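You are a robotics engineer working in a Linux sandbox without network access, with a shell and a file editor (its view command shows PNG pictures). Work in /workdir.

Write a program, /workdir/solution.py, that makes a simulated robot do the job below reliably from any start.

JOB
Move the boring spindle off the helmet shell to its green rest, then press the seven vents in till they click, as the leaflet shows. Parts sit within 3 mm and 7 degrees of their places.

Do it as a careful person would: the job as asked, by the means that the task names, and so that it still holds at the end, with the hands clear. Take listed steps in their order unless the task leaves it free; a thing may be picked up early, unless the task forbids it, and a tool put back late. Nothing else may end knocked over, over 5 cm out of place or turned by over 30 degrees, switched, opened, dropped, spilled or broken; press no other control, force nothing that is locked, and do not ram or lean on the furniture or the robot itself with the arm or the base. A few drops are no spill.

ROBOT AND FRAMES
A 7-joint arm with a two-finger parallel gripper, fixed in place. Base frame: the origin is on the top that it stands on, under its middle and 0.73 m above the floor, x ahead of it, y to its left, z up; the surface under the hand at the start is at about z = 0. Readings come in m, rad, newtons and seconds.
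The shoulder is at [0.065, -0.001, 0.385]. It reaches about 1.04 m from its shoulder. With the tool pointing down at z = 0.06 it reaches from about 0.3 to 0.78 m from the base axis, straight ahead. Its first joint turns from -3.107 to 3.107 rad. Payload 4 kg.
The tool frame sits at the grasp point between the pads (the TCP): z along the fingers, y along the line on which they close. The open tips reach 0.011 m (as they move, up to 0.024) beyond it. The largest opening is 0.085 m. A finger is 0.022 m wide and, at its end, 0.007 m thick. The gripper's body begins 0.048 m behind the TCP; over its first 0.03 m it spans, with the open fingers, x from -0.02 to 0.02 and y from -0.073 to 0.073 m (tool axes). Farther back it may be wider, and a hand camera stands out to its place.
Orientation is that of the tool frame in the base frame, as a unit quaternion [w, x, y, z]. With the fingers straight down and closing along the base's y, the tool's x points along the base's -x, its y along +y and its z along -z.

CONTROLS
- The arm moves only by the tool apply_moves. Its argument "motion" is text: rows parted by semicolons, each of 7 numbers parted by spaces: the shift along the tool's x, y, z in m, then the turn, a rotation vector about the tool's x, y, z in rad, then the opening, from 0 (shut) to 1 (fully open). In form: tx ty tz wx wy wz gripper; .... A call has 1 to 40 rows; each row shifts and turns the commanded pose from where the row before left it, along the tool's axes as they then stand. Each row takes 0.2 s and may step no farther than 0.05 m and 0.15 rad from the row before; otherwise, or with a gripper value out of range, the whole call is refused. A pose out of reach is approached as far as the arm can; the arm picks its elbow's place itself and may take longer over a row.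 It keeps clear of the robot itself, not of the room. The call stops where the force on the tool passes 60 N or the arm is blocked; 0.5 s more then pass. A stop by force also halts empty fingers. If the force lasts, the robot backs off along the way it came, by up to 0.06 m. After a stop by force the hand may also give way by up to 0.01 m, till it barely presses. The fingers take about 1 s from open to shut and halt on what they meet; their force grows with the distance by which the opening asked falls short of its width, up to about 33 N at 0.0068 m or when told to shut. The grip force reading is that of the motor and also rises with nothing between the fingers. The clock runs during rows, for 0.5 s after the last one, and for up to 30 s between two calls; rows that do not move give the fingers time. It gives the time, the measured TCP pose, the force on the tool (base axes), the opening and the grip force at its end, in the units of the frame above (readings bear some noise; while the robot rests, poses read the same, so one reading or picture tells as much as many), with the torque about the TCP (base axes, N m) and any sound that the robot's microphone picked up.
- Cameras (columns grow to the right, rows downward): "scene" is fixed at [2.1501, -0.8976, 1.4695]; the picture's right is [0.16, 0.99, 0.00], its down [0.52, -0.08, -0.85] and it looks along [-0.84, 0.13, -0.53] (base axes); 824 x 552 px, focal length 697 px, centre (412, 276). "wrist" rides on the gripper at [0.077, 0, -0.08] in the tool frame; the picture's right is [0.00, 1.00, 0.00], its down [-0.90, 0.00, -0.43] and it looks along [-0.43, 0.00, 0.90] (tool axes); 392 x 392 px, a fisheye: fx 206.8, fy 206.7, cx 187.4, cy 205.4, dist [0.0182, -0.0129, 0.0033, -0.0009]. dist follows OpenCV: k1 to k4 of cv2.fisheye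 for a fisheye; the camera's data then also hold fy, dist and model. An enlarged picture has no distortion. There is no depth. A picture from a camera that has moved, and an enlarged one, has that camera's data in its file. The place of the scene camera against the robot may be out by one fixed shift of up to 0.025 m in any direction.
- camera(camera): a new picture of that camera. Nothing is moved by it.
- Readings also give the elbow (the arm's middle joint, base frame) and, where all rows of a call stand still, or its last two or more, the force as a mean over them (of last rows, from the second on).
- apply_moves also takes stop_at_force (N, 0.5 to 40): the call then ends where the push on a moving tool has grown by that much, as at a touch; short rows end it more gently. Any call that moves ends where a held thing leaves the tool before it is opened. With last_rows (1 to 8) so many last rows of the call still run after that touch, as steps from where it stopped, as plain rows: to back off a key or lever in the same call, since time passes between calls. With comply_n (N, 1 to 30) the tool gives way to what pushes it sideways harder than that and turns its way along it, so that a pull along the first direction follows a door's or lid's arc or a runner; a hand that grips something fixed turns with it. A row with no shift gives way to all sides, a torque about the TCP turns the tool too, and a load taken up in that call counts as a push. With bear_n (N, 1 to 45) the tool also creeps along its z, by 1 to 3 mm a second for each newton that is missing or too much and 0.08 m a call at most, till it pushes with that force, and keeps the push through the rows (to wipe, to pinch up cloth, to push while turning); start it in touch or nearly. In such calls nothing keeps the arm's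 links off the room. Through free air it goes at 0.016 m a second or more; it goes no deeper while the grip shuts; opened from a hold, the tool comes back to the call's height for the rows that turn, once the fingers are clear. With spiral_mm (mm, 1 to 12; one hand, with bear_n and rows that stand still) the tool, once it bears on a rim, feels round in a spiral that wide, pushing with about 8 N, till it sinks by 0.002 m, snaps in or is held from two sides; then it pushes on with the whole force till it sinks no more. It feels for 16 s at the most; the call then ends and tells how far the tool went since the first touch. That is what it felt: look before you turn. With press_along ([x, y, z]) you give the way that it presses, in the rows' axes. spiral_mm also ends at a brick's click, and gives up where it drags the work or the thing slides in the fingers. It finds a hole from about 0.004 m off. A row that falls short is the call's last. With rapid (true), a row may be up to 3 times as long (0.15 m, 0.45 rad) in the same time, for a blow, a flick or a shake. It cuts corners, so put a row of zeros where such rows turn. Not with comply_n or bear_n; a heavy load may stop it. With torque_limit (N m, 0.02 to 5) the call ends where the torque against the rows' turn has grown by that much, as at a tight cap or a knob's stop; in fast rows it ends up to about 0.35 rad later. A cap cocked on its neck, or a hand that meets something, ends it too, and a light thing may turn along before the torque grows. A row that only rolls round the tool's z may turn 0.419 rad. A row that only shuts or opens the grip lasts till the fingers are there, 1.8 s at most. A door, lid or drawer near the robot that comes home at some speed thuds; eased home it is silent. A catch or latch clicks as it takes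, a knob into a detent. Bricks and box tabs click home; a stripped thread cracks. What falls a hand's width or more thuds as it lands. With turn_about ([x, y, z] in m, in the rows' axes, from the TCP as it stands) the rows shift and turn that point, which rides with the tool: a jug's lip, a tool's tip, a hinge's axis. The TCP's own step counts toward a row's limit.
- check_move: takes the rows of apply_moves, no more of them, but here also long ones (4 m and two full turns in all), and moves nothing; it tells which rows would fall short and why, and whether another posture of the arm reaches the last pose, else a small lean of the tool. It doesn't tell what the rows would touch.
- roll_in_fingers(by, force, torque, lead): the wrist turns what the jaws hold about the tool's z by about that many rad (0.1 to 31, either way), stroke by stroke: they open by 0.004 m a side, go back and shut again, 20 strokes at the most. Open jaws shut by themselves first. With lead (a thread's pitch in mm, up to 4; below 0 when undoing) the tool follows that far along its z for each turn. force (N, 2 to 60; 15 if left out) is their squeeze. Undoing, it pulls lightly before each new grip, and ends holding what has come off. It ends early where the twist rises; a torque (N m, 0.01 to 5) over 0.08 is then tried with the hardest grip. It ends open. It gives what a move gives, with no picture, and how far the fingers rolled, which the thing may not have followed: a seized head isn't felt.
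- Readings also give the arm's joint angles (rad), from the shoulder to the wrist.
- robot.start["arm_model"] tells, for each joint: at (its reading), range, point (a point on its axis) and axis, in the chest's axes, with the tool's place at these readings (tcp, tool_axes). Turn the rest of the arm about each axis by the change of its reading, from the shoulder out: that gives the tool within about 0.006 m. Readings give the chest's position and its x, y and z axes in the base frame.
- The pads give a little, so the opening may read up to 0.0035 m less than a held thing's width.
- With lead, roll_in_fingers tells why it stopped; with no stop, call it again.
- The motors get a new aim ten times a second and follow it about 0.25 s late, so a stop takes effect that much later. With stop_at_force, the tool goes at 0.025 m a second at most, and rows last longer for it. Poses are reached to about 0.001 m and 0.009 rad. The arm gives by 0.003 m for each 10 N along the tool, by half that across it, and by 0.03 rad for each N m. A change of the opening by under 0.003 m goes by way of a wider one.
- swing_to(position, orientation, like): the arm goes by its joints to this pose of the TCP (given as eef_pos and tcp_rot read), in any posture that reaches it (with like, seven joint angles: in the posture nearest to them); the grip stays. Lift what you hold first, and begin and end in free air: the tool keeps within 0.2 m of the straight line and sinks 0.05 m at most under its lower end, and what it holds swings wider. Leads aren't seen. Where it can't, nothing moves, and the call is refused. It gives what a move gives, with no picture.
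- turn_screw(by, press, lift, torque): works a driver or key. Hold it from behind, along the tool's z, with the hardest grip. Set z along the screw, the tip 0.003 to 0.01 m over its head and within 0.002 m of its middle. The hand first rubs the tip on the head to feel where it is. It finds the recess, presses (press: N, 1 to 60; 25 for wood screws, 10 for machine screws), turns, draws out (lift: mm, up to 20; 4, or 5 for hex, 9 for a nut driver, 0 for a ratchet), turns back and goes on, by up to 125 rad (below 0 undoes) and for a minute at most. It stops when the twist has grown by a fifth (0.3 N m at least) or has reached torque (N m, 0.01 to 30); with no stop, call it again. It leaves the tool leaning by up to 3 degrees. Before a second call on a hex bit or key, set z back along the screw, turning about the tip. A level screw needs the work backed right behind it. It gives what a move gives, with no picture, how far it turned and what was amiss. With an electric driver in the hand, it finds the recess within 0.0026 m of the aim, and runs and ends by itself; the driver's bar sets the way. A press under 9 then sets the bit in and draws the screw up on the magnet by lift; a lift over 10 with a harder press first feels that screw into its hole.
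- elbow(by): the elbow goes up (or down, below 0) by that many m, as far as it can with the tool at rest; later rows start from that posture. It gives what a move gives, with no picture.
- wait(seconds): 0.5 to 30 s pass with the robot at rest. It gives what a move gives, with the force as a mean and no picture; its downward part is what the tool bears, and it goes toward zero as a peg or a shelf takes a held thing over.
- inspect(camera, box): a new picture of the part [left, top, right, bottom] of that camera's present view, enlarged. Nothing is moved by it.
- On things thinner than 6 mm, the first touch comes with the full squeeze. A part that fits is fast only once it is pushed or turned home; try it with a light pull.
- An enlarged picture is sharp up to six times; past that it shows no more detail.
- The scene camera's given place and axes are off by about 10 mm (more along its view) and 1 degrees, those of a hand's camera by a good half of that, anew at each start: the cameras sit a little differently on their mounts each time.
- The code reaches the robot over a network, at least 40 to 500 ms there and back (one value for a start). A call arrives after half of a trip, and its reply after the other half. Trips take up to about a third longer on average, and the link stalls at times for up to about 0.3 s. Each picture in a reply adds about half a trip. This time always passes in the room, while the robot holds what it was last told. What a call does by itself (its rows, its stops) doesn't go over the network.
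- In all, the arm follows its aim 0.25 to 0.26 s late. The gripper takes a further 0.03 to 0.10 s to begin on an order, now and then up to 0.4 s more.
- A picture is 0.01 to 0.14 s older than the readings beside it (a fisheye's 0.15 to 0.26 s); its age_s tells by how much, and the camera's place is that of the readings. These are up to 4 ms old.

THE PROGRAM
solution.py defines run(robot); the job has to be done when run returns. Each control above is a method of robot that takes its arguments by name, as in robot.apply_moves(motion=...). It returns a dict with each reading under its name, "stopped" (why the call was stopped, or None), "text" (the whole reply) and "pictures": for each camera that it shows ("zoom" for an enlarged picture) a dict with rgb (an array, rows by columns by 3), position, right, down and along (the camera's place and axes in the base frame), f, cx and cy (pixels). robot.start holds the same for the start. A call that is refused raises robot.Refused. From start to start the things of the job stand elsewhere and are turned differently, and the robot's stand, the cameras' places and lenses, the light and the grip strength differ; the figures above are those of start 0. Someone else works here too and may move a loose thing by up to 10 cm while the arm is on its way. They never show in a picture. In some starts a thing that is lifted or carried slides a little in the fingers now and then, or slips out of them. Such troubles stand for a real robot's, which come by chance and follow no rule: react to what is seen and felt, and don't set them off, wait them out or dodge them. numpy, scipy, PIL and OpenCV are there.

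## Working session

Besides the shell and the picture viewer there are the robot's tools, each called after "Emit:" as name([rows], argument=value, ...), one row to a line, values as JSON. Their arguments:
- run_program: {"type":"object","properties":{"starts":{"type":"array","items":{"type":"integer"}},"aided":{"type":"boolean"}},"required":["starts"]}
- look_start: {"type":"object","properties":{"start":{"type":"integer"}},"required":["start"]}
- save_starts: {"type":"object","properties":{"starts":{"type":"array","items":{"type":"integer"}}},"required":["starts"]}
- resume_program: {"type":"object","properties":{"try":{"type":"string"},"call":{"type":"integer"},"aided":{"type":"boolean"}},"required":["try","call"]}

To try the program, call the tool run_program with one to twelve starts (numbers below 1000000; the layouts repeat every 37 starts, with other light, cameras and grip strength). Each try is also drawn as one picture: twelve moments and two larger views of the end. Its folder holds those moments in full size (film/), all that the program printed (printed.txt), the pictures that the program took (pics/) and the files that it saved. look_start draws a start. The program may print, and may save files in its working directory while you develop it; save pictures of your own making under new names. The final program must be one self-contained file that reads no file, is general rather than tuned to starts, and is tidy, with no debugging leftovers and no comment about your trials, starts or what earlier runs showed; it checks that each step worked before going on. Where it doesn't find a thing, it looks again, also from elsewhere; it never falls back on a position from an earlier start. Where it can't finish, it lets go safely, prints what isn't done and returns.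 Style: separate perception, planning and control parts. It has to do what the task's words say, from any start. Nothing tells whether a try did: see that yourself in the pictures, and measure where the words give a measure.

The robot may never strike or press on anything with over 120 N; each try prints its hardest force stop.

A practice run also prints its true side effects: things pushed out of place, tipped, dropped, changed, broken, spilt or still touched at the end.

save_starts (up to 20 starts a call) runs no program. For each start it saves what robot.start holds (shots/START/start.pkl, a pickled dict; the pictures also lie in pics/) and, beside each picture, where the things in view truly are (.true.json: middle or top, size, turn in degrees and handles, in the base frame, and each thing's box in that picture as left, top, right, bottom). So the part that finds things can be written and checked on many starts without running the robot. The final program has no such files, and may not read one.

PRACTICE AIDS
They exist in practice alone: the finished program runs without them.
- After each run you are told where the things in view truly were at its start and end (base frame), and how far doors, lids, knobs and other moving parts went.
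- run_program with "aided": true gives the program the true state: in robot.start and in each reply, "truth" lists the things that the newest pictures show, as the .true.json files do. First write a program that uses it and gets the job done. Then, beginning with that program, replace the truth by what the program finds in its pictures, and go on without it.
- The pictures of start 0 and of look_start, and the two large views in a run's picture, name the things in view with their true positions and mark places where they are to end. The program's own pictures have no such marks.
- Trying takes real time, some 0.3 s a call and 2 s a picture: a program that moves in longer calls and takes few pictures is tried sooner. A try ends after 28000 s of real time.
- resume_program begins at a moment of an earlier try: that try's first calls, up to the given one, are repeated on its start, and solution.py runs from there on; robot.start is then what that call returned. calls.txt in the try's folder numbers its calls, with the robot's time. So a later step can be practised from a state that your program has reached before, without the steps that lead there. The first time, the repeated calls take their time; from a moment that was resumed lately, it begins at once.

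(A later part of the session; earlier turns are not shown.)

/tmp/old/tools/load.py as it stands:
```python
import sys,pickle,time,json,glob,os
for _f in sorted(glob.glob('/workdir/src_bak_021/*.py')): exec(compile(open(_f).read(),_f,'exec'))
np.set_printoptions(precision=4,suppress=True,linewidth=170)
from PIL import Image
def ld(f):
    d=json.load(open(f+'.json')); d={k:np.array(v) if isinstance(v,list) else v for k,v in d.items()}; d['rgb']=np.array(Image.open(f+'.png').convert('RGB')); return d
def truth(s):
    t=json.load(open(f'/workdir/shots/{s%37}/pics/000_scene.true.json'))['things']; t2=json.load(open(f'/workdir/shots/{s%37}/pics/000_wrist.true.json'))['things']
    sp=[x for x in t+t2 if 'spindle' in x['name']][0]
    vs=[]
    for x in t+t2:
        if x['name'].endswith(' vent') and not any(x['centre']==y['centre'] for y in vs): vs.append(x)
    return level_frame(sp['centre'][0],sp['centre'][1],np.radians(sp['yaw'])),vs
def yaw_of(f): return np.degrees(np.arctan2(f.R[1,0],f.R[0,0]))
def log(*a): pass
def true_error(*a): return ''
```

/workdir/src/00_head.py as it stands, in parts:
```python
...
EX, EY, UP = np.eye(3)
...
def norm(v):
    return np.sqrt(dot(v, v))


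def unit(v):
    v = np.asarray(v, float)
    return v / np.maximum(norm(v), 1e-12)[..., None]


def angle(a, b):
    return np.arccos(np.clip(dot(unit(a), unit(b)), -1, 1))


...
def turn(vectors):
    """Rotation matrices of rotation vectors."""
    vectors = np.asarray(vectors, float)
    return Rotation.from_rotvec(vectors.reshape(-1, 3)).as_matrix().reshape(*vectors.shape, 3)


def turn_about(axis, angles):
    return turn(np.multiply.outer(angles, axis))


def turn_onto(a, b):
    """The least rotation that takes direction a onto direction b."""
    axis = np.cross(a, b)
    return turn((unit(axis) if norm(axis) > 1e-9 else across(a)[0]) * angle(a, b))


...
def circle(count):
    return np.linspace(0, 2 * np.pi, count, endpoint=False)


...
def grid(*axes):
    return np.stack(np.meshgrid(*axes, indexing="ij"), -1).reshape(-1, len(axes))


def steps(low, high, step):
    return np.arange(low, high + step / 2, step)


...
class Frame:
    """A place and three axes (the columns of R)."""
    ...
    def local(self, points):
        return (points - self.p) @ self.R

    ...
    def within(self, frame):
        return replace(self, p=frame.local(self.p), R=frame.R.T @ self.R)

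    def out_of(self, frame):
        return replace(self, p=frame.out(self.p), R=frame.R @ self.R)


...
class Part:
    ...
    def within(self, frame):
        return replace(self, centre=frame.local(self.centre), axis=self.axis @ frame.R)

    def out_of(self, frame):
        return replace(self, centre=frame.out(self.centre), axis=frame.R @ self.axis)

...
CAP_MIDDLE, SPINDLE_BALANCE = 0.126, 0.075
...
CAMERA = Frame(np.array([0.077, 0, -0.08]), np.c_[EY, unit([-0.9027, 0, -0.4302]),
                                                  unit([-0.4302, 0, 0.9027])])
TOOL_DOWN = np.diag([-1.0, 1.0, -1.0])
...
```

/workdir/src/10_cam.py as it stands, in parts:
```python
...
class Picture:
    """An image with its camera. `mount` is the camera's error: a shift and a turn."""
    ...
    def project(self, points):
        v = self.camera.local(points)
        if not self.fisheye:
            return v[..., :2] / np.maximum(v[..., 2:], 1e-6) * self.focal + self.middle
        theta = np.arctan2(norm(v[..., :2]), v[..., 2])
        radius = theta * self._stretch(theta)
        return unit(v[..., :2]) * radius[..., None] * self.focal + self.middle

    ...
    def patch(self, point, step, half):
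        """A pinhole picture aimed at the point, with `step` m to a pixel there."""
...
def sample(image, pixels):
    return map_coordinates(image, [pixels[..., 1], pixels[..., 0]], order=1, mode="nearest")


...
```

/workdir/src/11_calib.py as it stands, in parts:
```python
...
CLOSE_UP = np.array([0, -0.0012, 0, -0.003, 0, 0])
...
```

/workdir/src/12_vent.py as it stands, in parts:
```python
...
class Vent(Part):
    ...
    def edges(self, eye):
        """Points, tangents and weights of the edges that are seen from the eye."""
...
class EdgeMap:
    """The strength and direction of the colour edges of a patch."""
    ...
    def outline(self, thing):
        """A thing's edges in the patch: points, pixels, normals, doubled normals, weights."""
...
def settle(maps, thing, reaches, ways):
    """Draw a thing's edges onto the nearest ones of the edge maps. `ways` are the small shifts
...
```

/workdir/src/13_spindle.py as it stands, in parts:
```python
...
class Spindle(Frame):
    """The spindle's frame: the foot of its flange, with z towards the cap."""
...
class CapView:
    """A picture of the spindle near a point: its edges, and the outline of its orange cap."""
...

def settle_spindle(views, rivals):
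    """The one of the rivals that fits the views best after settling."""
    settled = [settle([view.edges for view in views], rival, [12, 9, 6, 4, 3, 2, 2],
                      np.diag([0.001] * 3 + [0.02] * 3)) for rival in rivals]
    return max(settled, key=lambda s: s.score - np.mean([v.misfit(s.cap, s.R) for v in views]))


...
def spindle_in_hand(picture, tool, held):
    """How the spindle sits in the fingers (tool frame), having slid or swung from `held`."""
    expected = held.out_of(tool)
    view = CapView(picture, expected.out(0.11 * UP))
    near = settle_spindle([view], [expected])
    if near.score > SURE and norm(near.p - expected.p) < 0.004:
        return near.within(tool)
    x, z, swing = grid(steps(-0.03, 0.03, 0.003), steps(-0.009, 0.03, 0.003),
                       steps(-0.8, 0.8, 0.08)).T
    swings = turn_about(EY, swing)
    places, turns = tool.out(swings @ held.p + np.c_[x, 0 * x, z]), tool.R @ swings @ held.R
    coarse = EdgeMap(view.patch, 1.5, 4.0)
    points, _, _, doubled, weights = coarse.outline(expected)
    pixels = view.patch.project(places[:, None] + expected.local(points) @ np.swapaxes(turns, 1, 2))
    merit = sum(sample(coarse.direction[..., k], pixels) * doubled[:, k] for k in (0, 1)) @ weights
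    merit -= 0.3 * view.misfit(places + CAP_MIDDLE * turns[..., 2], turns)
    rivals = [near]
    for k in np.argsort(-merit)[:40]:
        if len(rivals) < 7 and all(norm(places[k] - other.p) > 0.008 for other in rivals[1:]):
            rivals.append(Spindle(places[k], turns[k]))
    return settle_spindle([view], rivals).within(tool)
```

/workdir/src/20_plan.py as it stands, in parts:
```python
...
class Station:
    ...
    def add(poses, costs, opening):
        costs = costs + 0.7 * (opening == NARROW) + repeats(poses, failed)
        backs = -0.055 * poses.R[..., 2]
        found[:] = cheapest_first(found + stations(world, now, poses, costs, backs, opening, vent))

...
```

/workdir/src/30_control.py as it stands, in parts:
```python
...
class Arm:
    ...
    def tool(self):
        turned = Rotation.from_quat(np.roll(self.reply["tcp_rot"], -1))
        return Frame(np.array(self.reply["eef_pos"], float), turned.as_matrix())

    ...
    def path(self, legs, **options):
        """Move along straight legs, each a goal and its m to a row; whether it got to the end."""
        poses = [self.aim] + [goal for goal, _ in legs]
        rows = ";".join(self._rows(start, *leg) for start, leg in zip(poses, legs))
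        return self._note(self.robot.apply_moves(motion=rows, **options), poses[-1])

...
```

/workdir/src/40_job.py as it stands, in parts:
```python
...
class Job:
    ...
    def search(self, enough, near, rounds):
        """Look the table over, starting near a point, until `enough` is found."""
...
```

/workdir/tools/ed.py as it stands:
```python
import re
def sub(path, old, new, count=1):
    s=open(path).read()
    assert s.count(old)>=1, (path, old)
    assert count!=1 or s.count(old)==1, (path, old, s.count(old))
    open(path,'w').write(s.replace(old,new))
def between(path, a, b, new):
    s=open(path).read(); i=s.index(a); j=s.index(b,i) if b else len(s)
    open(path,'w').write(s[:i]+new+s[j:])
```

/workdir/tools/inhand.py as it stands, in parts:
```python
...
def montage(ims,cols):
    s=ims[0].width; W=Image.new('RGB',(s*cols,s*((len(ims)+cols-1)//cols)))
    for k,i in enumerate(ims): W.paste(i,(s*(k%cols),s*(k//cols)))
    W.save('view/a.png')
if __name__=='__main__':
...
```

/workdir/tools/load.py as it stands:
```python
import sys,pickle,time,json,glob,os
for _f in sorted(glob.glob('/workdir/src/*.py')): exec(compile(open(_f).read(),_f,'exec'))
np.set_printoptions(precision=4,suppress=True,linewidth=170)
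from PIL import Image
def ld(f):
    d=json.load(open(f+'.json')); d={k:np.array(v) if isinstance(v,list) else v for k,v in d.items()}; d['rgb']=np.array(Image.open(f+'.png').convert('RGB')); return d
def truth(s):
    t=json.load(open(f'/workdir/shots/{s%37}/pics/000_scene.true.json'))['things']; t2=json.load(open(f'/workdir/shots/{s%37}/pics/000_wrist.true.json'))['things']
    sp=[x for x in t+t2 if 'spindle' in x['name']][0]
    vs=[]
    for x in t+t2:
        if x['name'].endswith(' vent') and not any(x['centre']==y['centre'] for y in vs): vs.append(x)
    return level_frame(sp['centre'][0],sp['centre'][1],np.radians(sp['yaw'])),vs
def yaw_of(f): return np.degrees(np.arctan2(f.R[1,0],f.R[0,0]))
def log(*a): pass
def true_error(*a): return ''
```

```bash
cd /workdir; cat > tools/hand_set.py <<'EOF'
# gathers the pictures of the spindle in the hand, with the hold expected and the truth
exec(open('/workdir/tools/load.py').read())
import re, ast
def arrs(l): return [np.array(x.split(),float) for x in re.findall(r'\[([-0-9. e+]*)\]',l)]
def hold(p,axis):
    R=turn_onto(-UP,unit(np.r_[axis[0],0,axis[2]]))@TOOL_DOWN if abs(axis[0])>1e-6 or axis[2]<0 else turn(EY*np.pi)@TOOL_DOWN
    return Spindle(p,turn_onto(R[:,2],axis)@R)
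out=[]
for d in sorted(glob.glob('runs/0[1-9][0-9]_start*')):
    if not os.path.exists(d+'/log.txt'): continue
    L=open(d+'/log.txt').read().split('\n')
    cal=[l for l in L if l.startswith('calibrated')]
    if not cal or not any(l.startswith('spindle in hand') and '[([' in l for l in L): continue
    mount=arrs(cal[-1])[1]+CLOSE_UP
    tools={}
    for f in sorted(glob.glob(d+'/pics/*_zoom.json')):
        j=json.load(open(f)); tools[f[:-5]]=j
    held=None; used=set()
    for l in L:
        if l.startswith('pick spindle'):
            a=arrs(l); held=hold(a[0],a[1])
        elif l.startswith('spindle in hand') and '[([' in l and held is not None:
            a=arrs(l); p=a[0]/1000; s=np.sin(np.radians(a[1])); z=np.sqrt(max(1-s@s,0))
            tr=ast.literal_eval(re.search(r'\[\(\[.*\)\]',l).group(0))[0]
            best=None
            for f,j in tools.items():
                if f in used: continue
                Rg=np.c_[j['right'],j['down'],j['along']]
                for sg in (-1,1):
                    ax=np.r_[s,sg*z]
                    # the zoom's axes are the camera's own
                    R=Rg@CAMERA.R.T; t=Frame(np.array(j['position'])-R@CAMERA.p,R)
                    e=norm(t.out(p+0.061*ax)-a[2])
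                    if best is None or e<best[0]-1e-4: best=(e,f,ax)
            if best[0]<0.002:
                used.add(best[1]); out.append((best[1],mount,held.p,held.R,tr,float(l.split()[3])))
            else: print('unmatched',d,best[0])
            held=hold(p,best[2])
pickle.dump(out,open('/tmp/hand_set.pkl','wb')); print(len(out))
EOF
python tools/hand_set.py
```

```text
unmatched runs/019_start20 0.0020359518140776163
unmatched runs/019_start22 0.0021132126238604513
unmatched runs/019_start22 0.002236252108892975
unmatched runs/019_start22 0.0021133587186481363
unmatched runs/019_start22 0.002279010438116076
unmatched runs/021_start42 0.0021881246228328205
unmatched runs/023_start51 0.0029768702636500033
unmatched runs/023_start51 0.0029273525091941277
unmatched runs/023_start51 0.002890464031955837
unmatched runs/023_start51 0.0031488476382703304
229
```

```bash
cd /workdir; cat > tools/thand.py <<'EOF'
exec(open('/workdir/tools/load.py').read())
from multiprocessing import Pool
cv2.setNumThreads(1)
S=pickle.load(open('/tmp/hand_set.pkl','rb'))
def one(k):
    f,mount,p,R,tr,sc=S[k]
    pic=Picture(ld(f),mount); Rt=pic.given.R@CAMERA.R.T; tool=Frame(pic.given.p-Rt@CAMERA.p,Rt)
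    held=Spindle(p,R); t=time.process_time()
    if len(sys.argv)>1:
        rng=np.random.default_rng(k); sw=turn(EY*rng.normal()*0.1)
        held=Spindle(sw@p+[rng.normal()*0.008,0,-rng.uniform(0,0.025)],sw@R)
    s=spindle_in_hand(pic,tool,held); w=s.out_of(tool)
    e=w.out(0.061*UP)-tr[0]
    return k,f,s.score,sc,norm(e),np.degrees(angle(w.R[:,2],UP))-tr[2],norm(s.p-p),np.degrees(angle(s.R[:,2],R[:,2])),np.degrees(np.arcsin(s.R[1,2])),time.process_time()-t
with Pool(2) as P: r=P.map(one,range(0,len(S),int(sys.argv[1]) if len(sys.argv)>1 else 1))
a=np.array([x[2:] for x in r]); print('score med/min',np.median(a[:,0]),a[:,0].min(),'err med',np.median(a[:,2]),'p95',np.percentile(a[:,2],95),'ylean',np.percentile(np.abs(a[:,6]),[50,95,100]),'time',a[:,7].mean())
for x in r:
    if x[4]>0.0045 or abs(x[5])>3 or x[2]<0.5 or (x[6]>0.006 and len(sys.argv)==1): print(x[0],x[1],np.round(x[2:],3))
EOF
OMP_NUM_THREADS=1 python tools/thand.py;  OMP_NUM_THREADS=1 python tools/thand.py 2
```

```text
score med/min 0.708320778687018 0.41475131526040515 err med 0.0008076141744040584 p95 0.001627744175849732 ylean [0.231  0.9971 6.6842] time 0.39243122463318786
4 runs/016_start2/pics/095_zoom [ 0.767  0.77   0.     0.408  0.011  5.177 -0.028  2.176]
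8 runs/016_start2/pics/139_zoom [0.78  0.78  0.001 0.695 0.01  5.204 0.085 2.116]
12 runs/016_start27/pics/046_zoom [ 0.635  0.58   0.032 29.792  0.078 37.6   -5.513  2.48 ]
13 runs/016_start27/pics/051_zoom [ 0.627  0.77   0.007  0.744  0.002  1.586 -0.135  0.388]
77 runs/019_start6/pics/043_zoom [ 0.668  0.66   0.001  0.595  0.007  1.599 -0.232  2.061]
146 runs/021_start40/pics/037_zoom [ 0.415  0.47   0.042 39.059  0.078 38.999 -1.639  2.498]
147 runs/021_start40/pics/044_zoom [ 0.731  0.74   0.002  0.942  0.061 30.024 -0.087  2.235]
186 runs/023_start61/pics/037_zoom [ 0.532  0.53   0.029 28.231  0.058 28.251  6.684  2.127]
204 runs/023_start66/pics/037_zoom [ 0.487  0.48   0.003  1.163  0.018  1.015 -0.686  2.759]
score med/min 0.6938329595999796 0.47599463875136305 err med 0.0009107408070874984 p95 0.005065344308509296 ylean [0.2778 1.3664 4.6774] time 2.1179808214260873
60 runs/019_start17/pics/047_zoom [0.581 0.75  0.008 5.762 0.016 6.389 0.661 0.45 ]
68 runs/019_start24/pics/037_zoom [ 0.582  0.58   0.04  38.576  0.082 38.581 -4.482  2.007]
76 runs/019_start6/pics/038_zoom [ 0.676  0.54   0.034 33.597  0.069 33.552  3.708  2.486]
146 runs/021_start40/pics/037_zoom [ 0.476  0.47   0.031 30.488  0.062 30.405  2.126  2.408]
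166 runs/021_start45/pics/039_zoom [0.608 0.59  0.01  4.548 0.016 5.544 1.023 2.344]
186 runs/023_start61/pics/037_zoom [ 0.501  0.53   0.055 51.769  0.101 51.75  -4.677  1.905]
204 runs/023_start66/pics/037_zoom [ 0.479  0.48   0.003  1.04   0.018  0.888 -0.509  1.966]
```

```bash
cd /workdir; cat > /tmp/vh.py <<'EOF'
exec(open('/workdir/tools/load.py').read())
S=pickle.load(open('/tmp/hand_set.pkl','rb'))
ims=[]
for k in map(int,sys.argv[1:]):
    f,mount,p,R,tr,sc=S[k]
    pic=Picture(ld(f),mount); Rt=pic.given.R@CAMERA.R.T; tool=Frame(pic.given.p-Rt@CAMERA.p,Rt)
    held=Spindle(p,R); s=spindle_in_hand(pic,tool,held).out_of(tool)
    view=CapView(pic,held.out_of(tool).out(0.11*UP))
    a=np.ascontiguousarray(np.clip(view.patch.rgb,0,255).astype(np.uint8))
    for q in view.edges.outline(s)[1]: cv2.circle(a,tuple(np.round(q).astype(int)),1,(0,255,0),-1)
    cv2.putText(a,f'{k} {s.score:.2f}',(5,20),0,0.7,(255,0,0),2)
    print(k,tool.local(np.array(tr[0])),tr,p)
    ims.append(a)
while len(ims)%3: ims.append(0*ims[0])
Image.fromarray(np.concatenate([np.concatenate(ims[i:i+3],1) for i in range(0,len(ims),3)])).resize((1500,500*len(ims)//3)).save('view/a.png')
EOF
python /tmp/vh.py 12 146 186 204 68 76
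```

```text
12 [-0.0083  0.0005  0.0513] ([0.451, 0.011, 0.279], -46.0, 1) [-0.     0.     0.112]
146 [0.0003 0.0003 0.0787] ([0.264, 0.326, 0.262], 0.0, 0) [0.    0.    0.112]
186 [-0.0008  0.0002  0.0725] ([0.453, 0.01, 0.258], -45.0, 0) [0.    0.    0.112]
204 [-0.0008 -0.0006  0.0664] ([0.363, 0.326, 0.264], 0.0, 0) [0.    0.    0.112]
68 [-0.0015 -0.0007  0.0512] ([0.453, 0.01, 0.28], -45.0, 0) [0.    0.    0.112]
76 [-0.0003 -0.0003  0.0518] ([0.453, 0.009, 0.279], -45.0, 0) [0.    0.    0.112]
```

View /workdir/view/a.png

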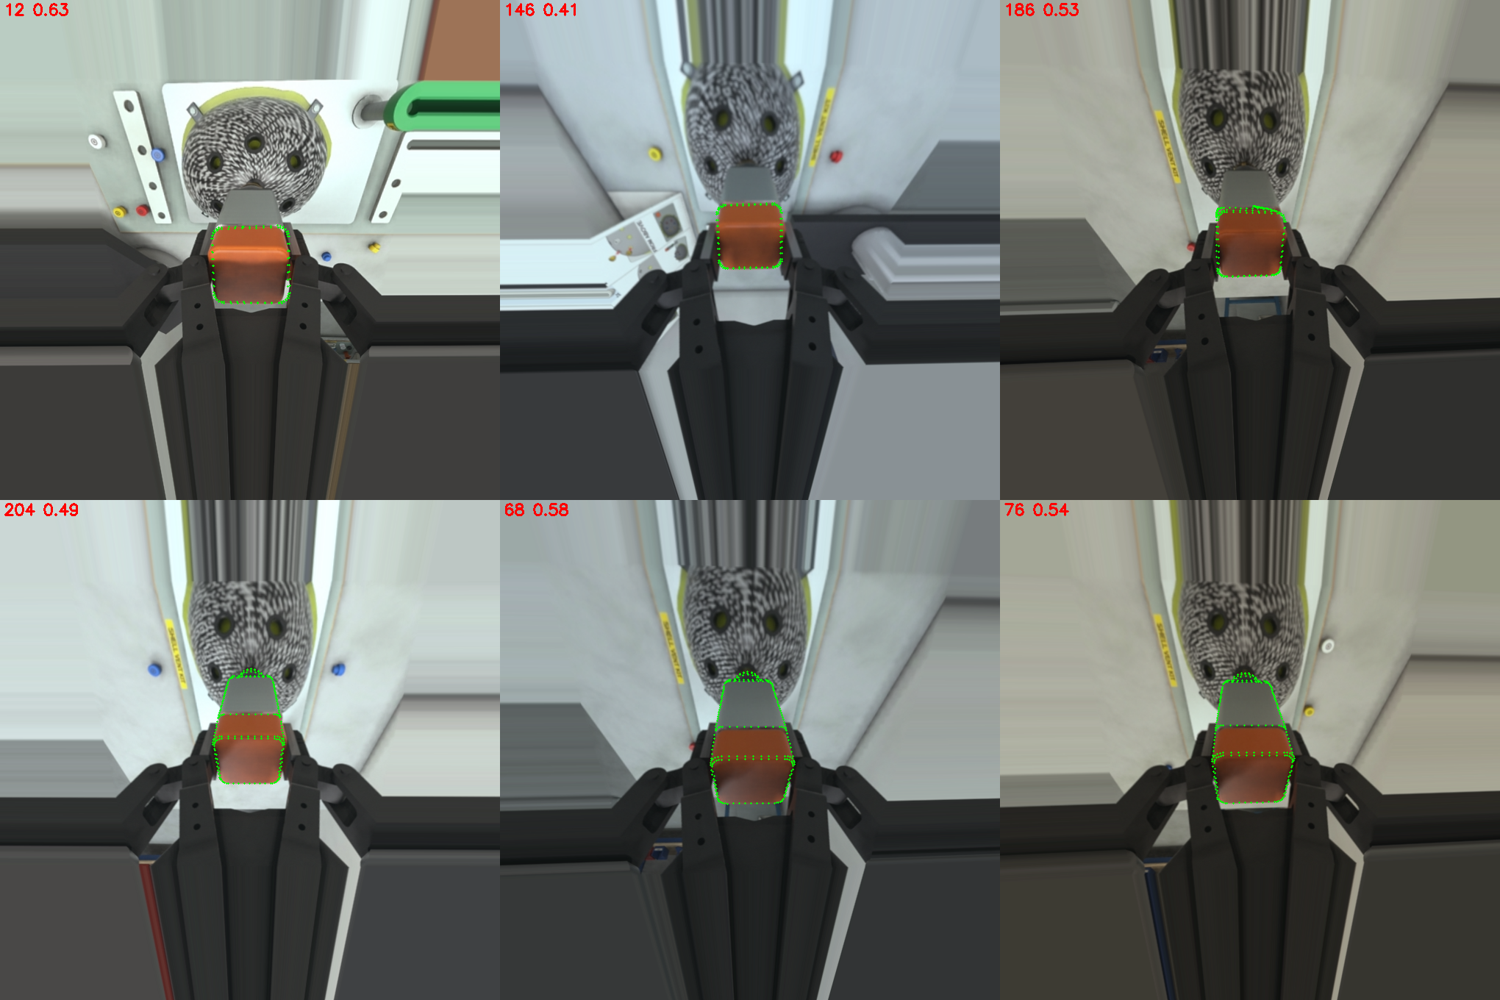

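```bash
cd /workdir; cp -r src src_bak_024; python - <<'EOF'
exec(open('tools/ed.py').read())
p='src/13_spindle.py'
sub(p,'''def settle_spindle(views, rivals):
    """The one of the rivals that fits the views best after settling."""
    settled = [settle([view.edges for view in views], rival, [12, 9, 6, 4, 3, 2, 2],
                      np.diag([0.001] * 3 + [0.02] * 3)) for rival in rivals]
    return max(settled, key=lambda s: s.score - np.mean([v.misfit(s.cap, s.R) for v in views]))
''','''def settle_spindle(views, rivals, doubt=lambda spindle: 0):
    """The one of the rivals that fits the views best after settling, less the doubt about it."""
    def merit(spindle):
        misfit = np.mean([view.misfit(spindle.cap, spindle.R) for view in views])
        return spindle.score - misfit - doubt(spindle)

    return max((settle([view.edges for view in views], rival, [12, 9, 6, 4, 3, 2, 2],
                       np.diag([0.001] * 3 + [0.02] * 3)) for rival in rivals), key=merit)
''')
sub(p,'''    """How the spindle sits in the fingers (tool frame), having slid or swung from `held`."""
    expected = held.out_of(tool)
''','''    """How the spindle sits in the fingers (tool frame), having slid or swung from `held`.
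    A swing needs good evidence, as the cap alone fits well to a spindle that is seen end-on."""
    def doubt(spindle):
        axis = spindle.R[:, 2]
        return 0.5 * angle(axis, expected.R[:, 2]) + abs(axis @ tool.R[:, 1])

    expected = held.out_of(tool)
''')
sub(p,"steps(-0.009, 0.03, 0.003)","steps(-0.009, 0.036, 0.003)")
sub(p,"    merit -= 0.3 * view.misfit(places + CAP_MIDDLE * turns[..., 2], turns)\n","    merit -= 0.3 * view.misfit(places + CAP_MIDDLE * turns[..., 2], turns) + 0.05 * np.abs(swing)\n")
sub(p,"    return settle_spindle([view], rivals).within(tool)","    return settle_spindle([view], rivals, doubt).within(tool)")
EOF
OMP_NUM_THREADS=1 python tools/thand.py;  OMP_NUM_THREADS=1 python tools/thand.py 1
```

```text
score med/min 0.7080321221958626 0.4036241510002064 err med 0.0007972497256349206 p95 0.0015904205547869533 ylean [0.2213 0.9883 1.5443] time 0.45233673658515294
4 runs/016_start2/pics/095_zoom [ 0.767  0.77   0.     0.408  0.011  5.177 -0.028  2.517]
8 runs/016_start2/pics/139_zoom [0.78  0.78  0.001 0.695 0.01  5.204 0.085 2.907]
12 runs/016_start27/pics/046_zoom [0.404 0.58  0.008 5.934 0.001 0.161 0.046 2.355]
13 runs/016_start27/pics/051_zoom [ 0.627  0.77   0.007  0.744  0.002  1.586 -0.135  0.26 ]
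77 runs/019_start6/pics/043_zoom [ 0.667  0.66   0.001  0.62   0.007  1.619 -0.188  2.581]
146 runs/021_start40/pics/037_zoom [ 0.422  0.47   0.002  1.115  0.03   1.214 -0.289  2.478]
147 runs/021_start40/pics/044_zoom [  0.574   0.74    0.034 -24.435   0.01    4.452  -0.636   1.89 ]
186 runs/023_start61/pics/037_zoom [0.481 0.53  0.001 0.918 0.022 0.984 0.669 2.712]
204 runs/023_start66/pics/037_zoom [ 0.55   0.48   0.006  2.183  0.02   2.267 -1.165  2.501]
score med/min 0.6972846343643726 0.41451133346298424 err med 0.0008606492759317964 p95 0.0018652811233091683 ylean [0.231  0.958  1.6941] time 2.1692811625458517
25 runs/018_start27/pics/034_zoom [0.592 0.63  0.005 1.325 0.006 1.434 0.073 0.217]
60 runs/019_start17/pics/047_zoom [0.581 0.75  0.008 5.762 0.016 6.389 0.661 0.311]
146 runs/021_start40/pics/037_zoom [ 0.415  0.47   0.002  1.182  0.03   1.267 -0.206  2.564]
147 runs/021_start40/pics/044_zoom [  0.579   0.74    0.04  -19.809   0.021   9.09   -0.806   1.801]
166 runs/021_start45/pics/039_zoom [0.602 0.59  0.01  4.508 0.016 5.506 0.593 2.331]
186 runs/023_start61/pics/037_zoom [0.482 0.53  0.001 0.953 0.022 1.029 0.779 2.743]
204 runs/023_start66/pics/037_zoom [ 0.477  0.48   0.003  1.11   0.018  0.961 -0.614  2.382]
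```

```bash
cd /workdir; grep -n "spindle" runs/016_start27/log.txt | cut -c1-250 | head; python /tmp/vh.py 12 13 146 186 204 166
```

```text
24:spindle 0.55 [0.4561 0.0167 0.243 ] 6.988389126437384 [-0.0489 -0.1114  0.9926] [([0.453, 0.01, 0.242], -45.0, 0)]
28:pick spindle 0.5579257889845877 [-0.     0.     0.112] [ 0. -0. -1.] 0.085 check 0.47649771676146097 [-0.0007 -0.0002 -0.0011]
32:spindle in hand 0.58 [-13.5009   2.5499 105.8409] [ 7.1608 -1.2371] centre [0.4525 0.0113 0.2853] 1.7314652002295454 [([0.451, 0.011, 0.279], -46.0, 1)] [-0.04, 0.02, 0.0]
36:spindle in hand 0.77 [-14.7257   3.0348 111.5868] [ 6.5769 -1.6503] centre [ 0.6475 -0.0651  0.2467] 0.5919623624503488 [([0.647, -0.065, 0.246], -46.0, 1)] [0.02, -0.04, -0.02]
38:spindle in hand 0.77 [-14.9065   2.8067 111.7494] [ 6.7312 -1.5568] centre [ 0.6482 -0.065   0.2326] 0.18561907683508455 [([0.648, -0.065, 0.232], -46.0, 0)] [0.0, 0.01, 0.02]
40:spindle in hand 0.78 [-15.5126   2.3666 111.291 ] [ 7.1874 -1.3596] centre [ 0.6496 -0.065   0.2066] 0.5646507403842644 [([0.65, -0.065, 0.206], -46.0, 0)] [-0.02, 0.01, -0.02]
49:spindle 0.76 [ 0.6497 -0.0647  0.2059] 0.31212368241790456 [-0.0054  0.0001  1.    ] [([0.649, -0.065, 0.206], -46.0, 0)]
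12 [-0.0083  0.0005  0.0513] ([0.451, 0.011, 0.279], -46.0, 1) [-0.     0.     0.112]
13 [-0.0081  0.0007  0.0517] ([0.647, -0.065, 0.246], -46.0, 1) [-0.0135  0.0025  0.1058]
146 [0.0003 0.0003 0.0787] ([0.264, 0.326, 0.262], 0.0, 0) [0.    0.    0.112]
186 [-0.0008  0.0002  0.0725] ([0.453, 0.01, 0.258], -45.0, 0) [0.    0.    0.112]
204 [-0.0008 -0.0006  0.0664] ([0.363, 0.326, 0.264], 0.0, 0) [0.    0.    0.112]
166 [-0.0006 -0.0007  0.0505] ([0.453, 0.011, 0.291], -45.0, 1) [0.    0.    0.112]
```

View /workdir/view/a.png

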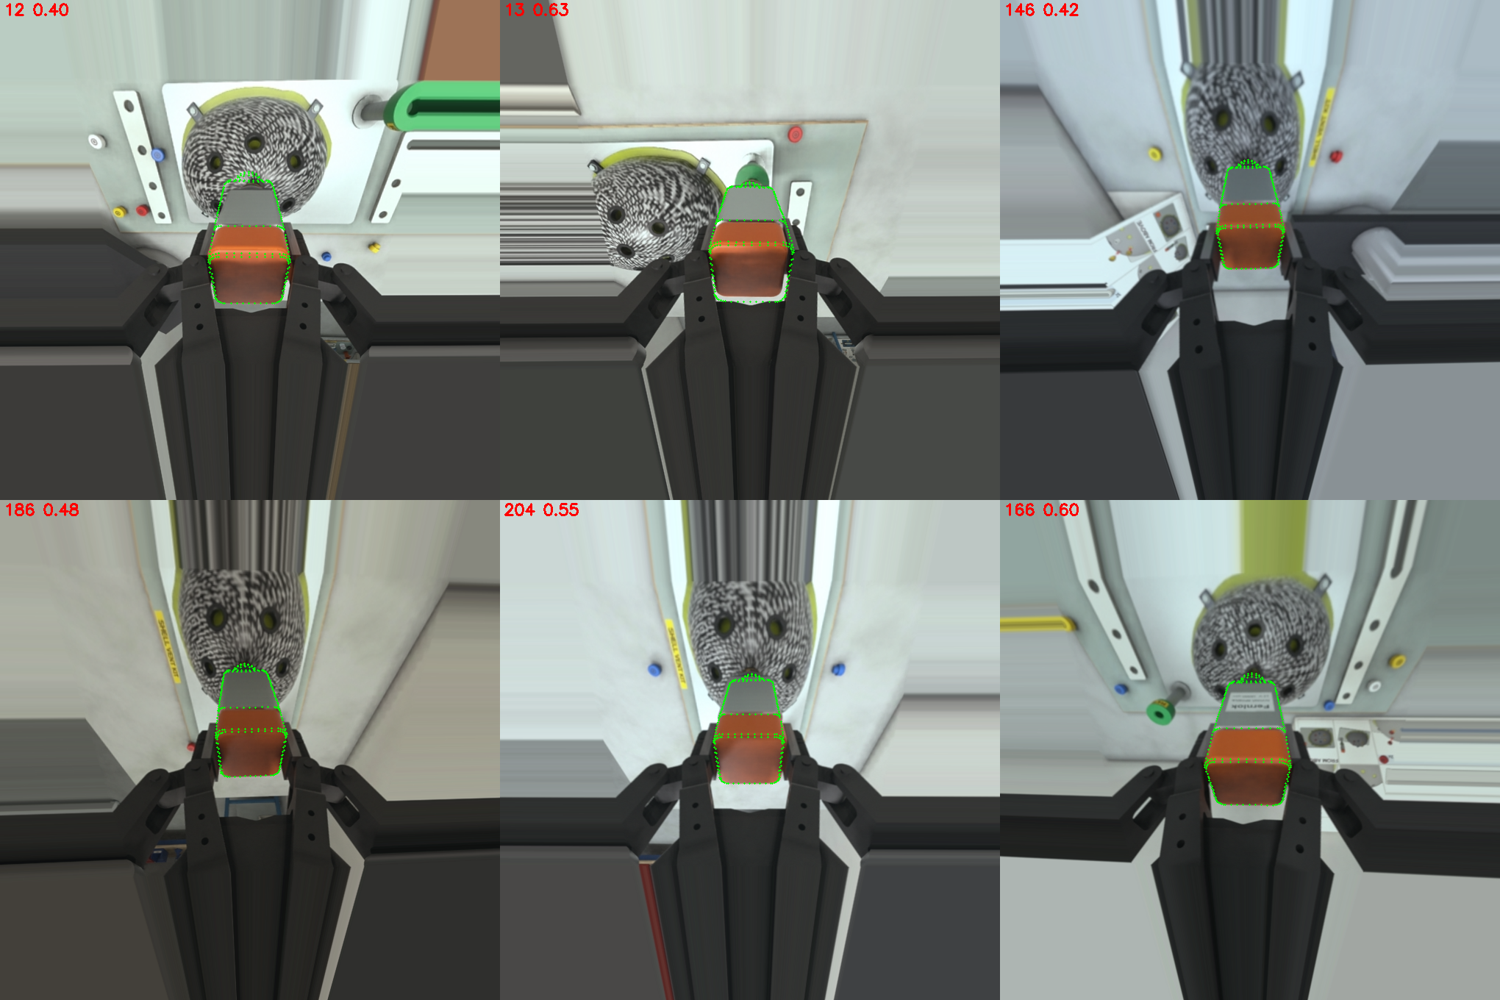

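```bash
cd /workdir; python - <<'EOF'
exec(open('tools/ed.py').read())
p='src/13_spindle.py'
between(p,"    x, z, swing = grid(steps(-0.03","",'''    swings = steps(-0.8, 0.8, 0.08)
    swing, x, z = grid(swings, steps(-0.03, 0.03, 0.003), steps(-0.009, 0.036, 0.003)).T
    swung = turn_about(EY, swing)
    places, turns = tool.out(swung @ held.p + np.c_[x, 0 * x, z]), tool.R @ swung @ held.R
    coarse = EdgeMap(view.patch, 1.5, 4.0)
    points, _, _, doubled, weights = coarse.outline(expected)
    pixels = view.patch.project(places[:, None] + expected.local(points) @ np.swapaxes(turns, 1, 2))
    merit = sum(sample(coarse.direction[..., k], pixels) * doubled[:, k] for k in (0, 1)) @ weights
    merit -= 0.3 * view.misfit(places + CAP_MIDDLE * turns[..., 2], turns)
    best = [max(same, key=merit.__getitem__) for same in np.split(np.arange(len(x)), len(swings))]
    best.sort(key=lambda k: (abs(swing[k]) > 0.2, -merit[k]))
    rivals = [near] + [Spindle(places[k], turns[k]) for k in best[:8]]
    return settle_spindle([view], rivals, doubt).within(tool)


''')
s=open('tools/thand.py').read()
s=s.replace("time.process_time()-t\n","time.process_time()-t,float(CapView(pic,held.out_of(tool).out(0.11*UP)).misfit(w.cap,w.R))\n").replace("'time',a[:,7].mean()","'time',a[:,7].mean(),'misfit',np.percentile(a[:,8],[50,90,97,100])")
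open('tools/thand.py','w').write(s)
EOF
git diff 2>/dev/null | head -0; tail -c 300 src_bak_024/13_spindle.py | cat -A | tail -4;  head -c 200 src/20_plan.py | cat -A | head -3; OMP_NUM_THREADS=1 python tools/thand.py;  OMP_NUM_THREADS=1 python tools/thand.py 1
```

```text
            rivals.append(Spindle(places[k], turns[k]))$
    return settle_spindle([view], rivals).within(tool)$
$
$
# ======================================================================================$
# Planning$
# ======================================================================================$
score med/min 0.7080321221958626 0.4036241510002064 err med 0.0008076141744040584 p95 0.001627744175849732 ylean [0.2251 0.9883 1.5443] time 0.400160821074236 misfit [0.0511 0.1001 0.189  0.3247]
4 runs/016_start2/pics/095_zoom [ 0.767  0.77   0.     0.408  0.011  5.177 -0.028  2.565  0.071]
8 runs/016_start2/pics/139_zoom [0.78  0.78  0.001 0.695 0.01  5.204 0.085 2.553 0.068]
12 runs/016_start27/pics/046_zoom [0.404 0.58  0.008 5.934 0.001 0.161 0.046 2.724 0.076]
13 runs/016_start27/pics/051_zoom [ 0.627  0.77   0.007  0.744  0.002  1.586 -0.135  0.347  0.206]
77 runs/019_start6/pics/043_zoom [ 0.665  0.66   0.001  0.482  0.007  1.488 -0.225  3.088  0.03 ]
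146 runs/021_start40/pics/037_zoom [ 0.423  0.47   0.002  1.059  0.03   1.155 -0.261  2.623  0.138]
147 runs/021_start40/pics/044_zoom [  0.574   0.74    0.034 -24.435   0.01    4.452  -0.636   2.244   0.186]
186 runs/023_start61/pics/037_zoom [0.502 0.53  0.003 2.869 0.023 2.878 0.482 2.336 0.082]
204 runs/023_start66/pics/037_zoom [ 0.55   0.48   0.006  2.183  0.02   2.267 -1.165  2.323  0.071]
score med/min 0.6978115042907483 0.4737272150309144 err med 0.0008666482943083564 p95 0.002533724536873549 ylean [0.238  0.9593 1.6941] time 2.3769329769781664 misfit [0.0483 0.0976 0.1503 0.2843]
25 runs/018_start27/pics/034_zoom [0.592 0.63  0.005 1.325 0.006 1.434 0.073 0.241 0.171]
60 runs/019_start17/pics/047_zoom [0.581 0.75  0.008 5.762 0.016 6.389 0.661 0.179 0.055]
76 runs/019_start6/pics/038_zoom [0.474 0.54  0.005 1.268 0.005 1.233 0.437 1.977 0.163]
146 runs/021_start40/pics/037_zoom [0.474 0.47  0.005 1.434 0.031 1.292 0.485 1.998 0.133]
147 runs/021_start40/pics/044_zoom [  0.579   0.74    0.04  -19.809   0.021   9.09   -0.806   1.904   0.148]
166 runs/021_start45/pics/039_zoom [0.604 0.59  0.01  4.525 0.016 5.523 0.612 2.376 0.049]
186 runs/023_start61/pics/037_zoom [0.504 0.53  0.003 3.051 0.023 3.048 0.165 2.73  0.055]
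204 runs/023_start66/pics/037_zoom [ 0.484  0.48   0.003  1.     0.018  0.848 -0.478  3.631  0.057]
```

```bash
cd /workdir; cat > /tmp/t12.py <<'EOF'
exec(open('/workdir/tools/load.py').read())
S=pickle.load(open('/tmp/hand_set.pkl','rb'))
orig=settle_spindle
for k in map(int,sys.argv[1:]):
    f,mount,p,R,tr,sc=S[k]
    pic=Picture(ld(f),mount); Rt=pic.given.R@CAMERA.R.T; tool=Frame(pic.given.p-Rt@CAMERA.p,Rt)
    def settle_spindle(views,rivals,doubt=lambda s:0):
        for r in rivals:
            s=orig(views,[r]); a=r.within(tool); b=s.within(tool)
            print(a.p*1000,np.degrees(np.arcsin(a.R[:2,2])).round(1),'->',b.p*1000,np.degrees(np.arcsin(b.R[:2,2])).round(1),round(s.score,2),round(float(views[0].misfit(s.cap,s.R)),2),round(doubt(s),2),'err',norm(s.out(0.061*UP)-tr[0]).round(4))
        return orig(views,rivals,doubt)
    print(k); spindle_in_hand(pic,tool,Spindle(p,R))
EOF
python /tmp/t12.py 12 204 186
```

```text
12
[  0.   0. 112.] [ 0. -0.] -> [ -0.9039  -1.0614 112.1506] [0.1 0.2] 0.41 0.08 0 err 0.0076
[ -0.9039  -1.0614 112.1506] [0.1 0.2] -> [ -1.041   -0.8016 112.1605] [0.2 0. ] 0.4 0.08 0.0 err 0.0075
[-11.9504  -0.     111.6418] [ 4.6 -0. ] -> [-13.2111   2.4425 105.7278] [ 7.3 -1.2] 0.58 0.17 0.09 err 0.0067
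[-20.8436  -0.     110.5695] [ 9.2 -0. ] -> [-13.1754   2.2889 105.7455] [ 7.3 -1.1] 0.57 0.17 0.08 err 0.0067
[ -3.  -0. 112.] [ 0. -0.] -> [ -6.1432   3.9148 106.6415] [ 4.  -1.8] 0.48 0.15 0.07 err 0.0085
[  8.9504   0.     111.6418] [-4.6 -0. ] -> [ 11.0693   2.9923 109.7214] [-4.7 -1.7] 0.26 0.08 0.07 err 0.0145
[ 20.8436   0.     107.5695] [-9.2 -0. ] -> [ 19.9231  -1.684  106.9344] [-8.   0.3] 0.32 0.11 0.08 err 0.0204
[-65.4929  -0.      94.8926] [32.1 -0. ] -> [-73.1213  13.1122  86.7244] [37.1 -5.5] 0.63 0.1 0.42 err 0.0316
[-69.8859   0.      86.8347] [36.7 -0. ] -> [-61.1926  13.947   91.7376] [31.7 -6.5] 0.65 0.13 0.4 err 0.0244
[-29.6227   0.     108.7899] [13.8 -0. ] -> [-13.3524   2.4122 105.7304] [ 7.4 -1.2] 0.58 0.17 0.09 err 0.0067
204
[  0.  -0. 112.] [0. 0.] -> [  8.5274   2.8977 106.3608] [-4.4 -1.2] 0.39 0.6 0 err 0.0215
[  8.5274   2.8977 106.3608] [-4.4 -1.2] -> [ 10.26    -0.9885 107.2807] [-6.4  0.3] 0.37 0.62 0.06 err 0.0202
[ -3.   0. 130.] [0. 0.] -> [ -1.1925   0.9417 130.0196] [-0.8 -0.7] 0.49 0.07 0.02 err 0.0031
[-11.9504   0.     129.6418] [4.6 0. ] -> [ -1.4025   1.0073 130.036 ] [-0.7 -0.7] 0.49 0.07 0.02 err 0.0031
[-20.8436   0.     128.5695] [9.2 0. ] -> [ -7.593    2.1384 130.5997] [ 1.9 -1.2] 0.55 0.07 0.04 err 0.006
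[  5.9504   0.     129.6418] [-4.6  0. ] -> [ -1.2189   0.701  130.0296] [-0.8 -0.6] 0.49 0.07 0.02 err 0.003
[ 17.8436  -0.     125.5695] [-9.2  0. ] -> [ 13.1718  -0.5773 126.55  ] [-6.6  0.5] 0.3 0.04 0.07 err 0.0069
[-57.7193   0.     114.3434] [27.5  0. ] -> [-60.6455   1.3497 110.0257] [30.3 -0.3] 0.41 0.07 0.27 err 0.0305
[-62.4929  -0.     106.8926] [32.1  0. ] -> [-64.4098   1.5371 108.4057] [32.1 -0.7] 0.42 0.08 0.29 err 0.0328
[-55.6149  -0.     124.1588] [22.9  0. ] -> [-59.224    0.5117 110.6005] [29.7  0. ] 0.41 0.07 0.26 err 0.0296
186
[ -0.   0. 112.] [-0.  0.] -> [  9.6142  -0.9545 110.8671] [-4.9  0.3] 0.3 0.58 0 err 0.023
[  9.6142  -0.9545 110.8671] [-4.9  0.3] -> [ 12.27    -2.9975 110.9656] [-7.2  1. ] 0.26 0.62 0.08 err 0.0228
[ -3.   0. 136.] [0. 0.] -> [ -1.2286  -0.9091 134.3664] [-0.   0.6] 0.46 0.09 0.01 err 0.0011
[ -8.9504  -0.     132.6418] [ 4.6 -0. ] -> [ -1.4073  -1.3094 133.5864] [0.6 0.7] 0.48 0.08 0.02 err 0.0007
[-20.8436   0.     131.5695] [ 9.2 -0. ] -> [ -6.3652  -0.5442 133.8651] [2.8 0.5] 0.5 0.08 0.03 err 0.0026
[  5.9504  -0.     135.6418] [-4.6  0. ] -> [ -1.0603  -0.8763 134.8762] [-0.5  0.5] 0.47 0.11 0.02 err 0.0017
[ 20.8436   0.     128.5695] [-9.2  0. ] -> [ 17.3967   2.9994 130.5269] [-8.1 -1.4] 0.21 0.1 0.1 err 0.01
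[-57.7193  -0.     120.3434] [27.5  0. ] -> [-55.1512 -15.5676 118.7759] [27.3  6.7] 0.53 0.1 0.36 err 0.0288
[-62.4929   0.     112.8926] [32.1 -0. ] -> [-62.7107 -11.5112 111.5489] [32.5  5. ] 0.47 0.08 0.38 err 0.0323
[-69.8859   0.     104.8347] [36.7 -0. ] -> [-64.3203  -7.0722 112.0341] [32.9  3.1] 0.49 0.08 0.34 err 0.0328
```

```bash
cd /workdir; cp src/13_spindle.py /tmp/13_keep.py; sed -i 's/\[12, 9, 6, 4, 3, 2, 2\]/[6, 6, 5, 4, 3, 2, 2]/' src/13_spindle.py; OMP_NUM_THREADS=1 python tools/thand.py;  OMP_NUM_THREADS=1 python tools/thand.py 1; cp /tmp/13_keep.py src/13_spindle.py
```

```text
score med/min 0.7080645868169091 0.48701239471027785 err med 0.0008354469425838329 p95 0.001657801361425508 ylean [0.2324 0.9553 1.7832] time 0.5096181133013101 misfit [0.0511 0.1031 0.1666 0.3246]
4 runs/016_start2/pics/095_zoom [ 0.767  0.77   0.     0.412  0.011  5.178 -0.022  2.746  0.071]
8 runs/016_start2/pics/139_zoom [0.78  0.78  0.001 0.696 0.01  5.204 0.087 2.619 0.068]
12 runs/016_start27/pics/046_zoom [ 0.632  0.58   0.001  0.229  0.015  6.017 -1.783  2.457  0.068]
13 runs/016_start27/pics/051_zoom [ 0.717  0.77   0.007 -0.288  0.001  0.592 -0.648  0.341  0.175]
77 runs/019_start6/pics/043_zoom [ 0.667  0.66   0.001  0.592  0.007  1.593 -0.212  3.779  0.032]
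146 runs/021_start40/pics/037_zoom [0.495 0.47  0.006 1.961 0.031 1.873 0.106 3.746 0.146]
147 runs/021_start40/pics/044_zoom [  0.538   0.74    0.033 -25.65    0.007   3.218  -1.041   2.721   0.165]
186 runs/023_start61/pics/037_zoom [0.487 0.53  0.001 0.999 0.022 1.075 0.825 2.59  0.081]
204 runs/023_start66/pics/037_zoom [ 0.529  0.48   0.007  3.271  0.022  3.397 -0.631  3.161  0.075]
217 runs/023_start69/pics/037_zoom [0.607 0.57  0.002 0.984 0.008 2.133 0.415 4.141 0.09 ]
score med/min 0.6990720720655604 0.40655699060375905 err med 0.0008681119174395608 p95 0.002353547078922964 ylean [0.2496 0.981  1.6814] time 2.8252009155982525 misfit [0.0463 0.095  0.127  0.2843]
25 runs/018_start27/pics/034_zoom [0.514 0.63  0.005 1.581 0.007 1.47  0.003 0.372 0.177]
94 runs/020_start26/pics/111_zoom [ 0.695  0.71   0.008 -1.596  0.015  7.031  0.435  2.574  0.046]
146 runs/021_start40/pics/037_zoom [ 0.503  0.47   0.006  2.333  0.032  2.267 -0.133  2.703  0.138]
147 runs/021_start40/pics/044_zoom [  0.526   0.74    0.037 -22.386   0.015   6.504  -1.048   2.634   0.124]
182 runs/023_start60/pics/036_zoom [0.577 0.58  0.004 3.112 0.007 3.033 1.117 2.015 0.041]
186 runs/023_start61/pics/037_zoom [ 0.407  0.53   0.005  0.489  0.017  0.407 -0.261  2.816  0.091]
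199 runs/023_start64/pics/048_zoom [ 0.521  0.68   0.007  3.737  0.01   3.656 -0.945  0.293  0.121]
204 runs/023_start66/pics/037_zoom [ 0.479  0.48   0.003  1.136  0.018  0.99  -0.68   2.515  0.058]
```

```bash
cd /workdir; python tools/lint.py; python tools/build.py
```

```text
unused run 2256
2267 lines; over 100: 0 over 110: 0
few blanks at 17 # ======================================
no docstring: []
2323 lines
```

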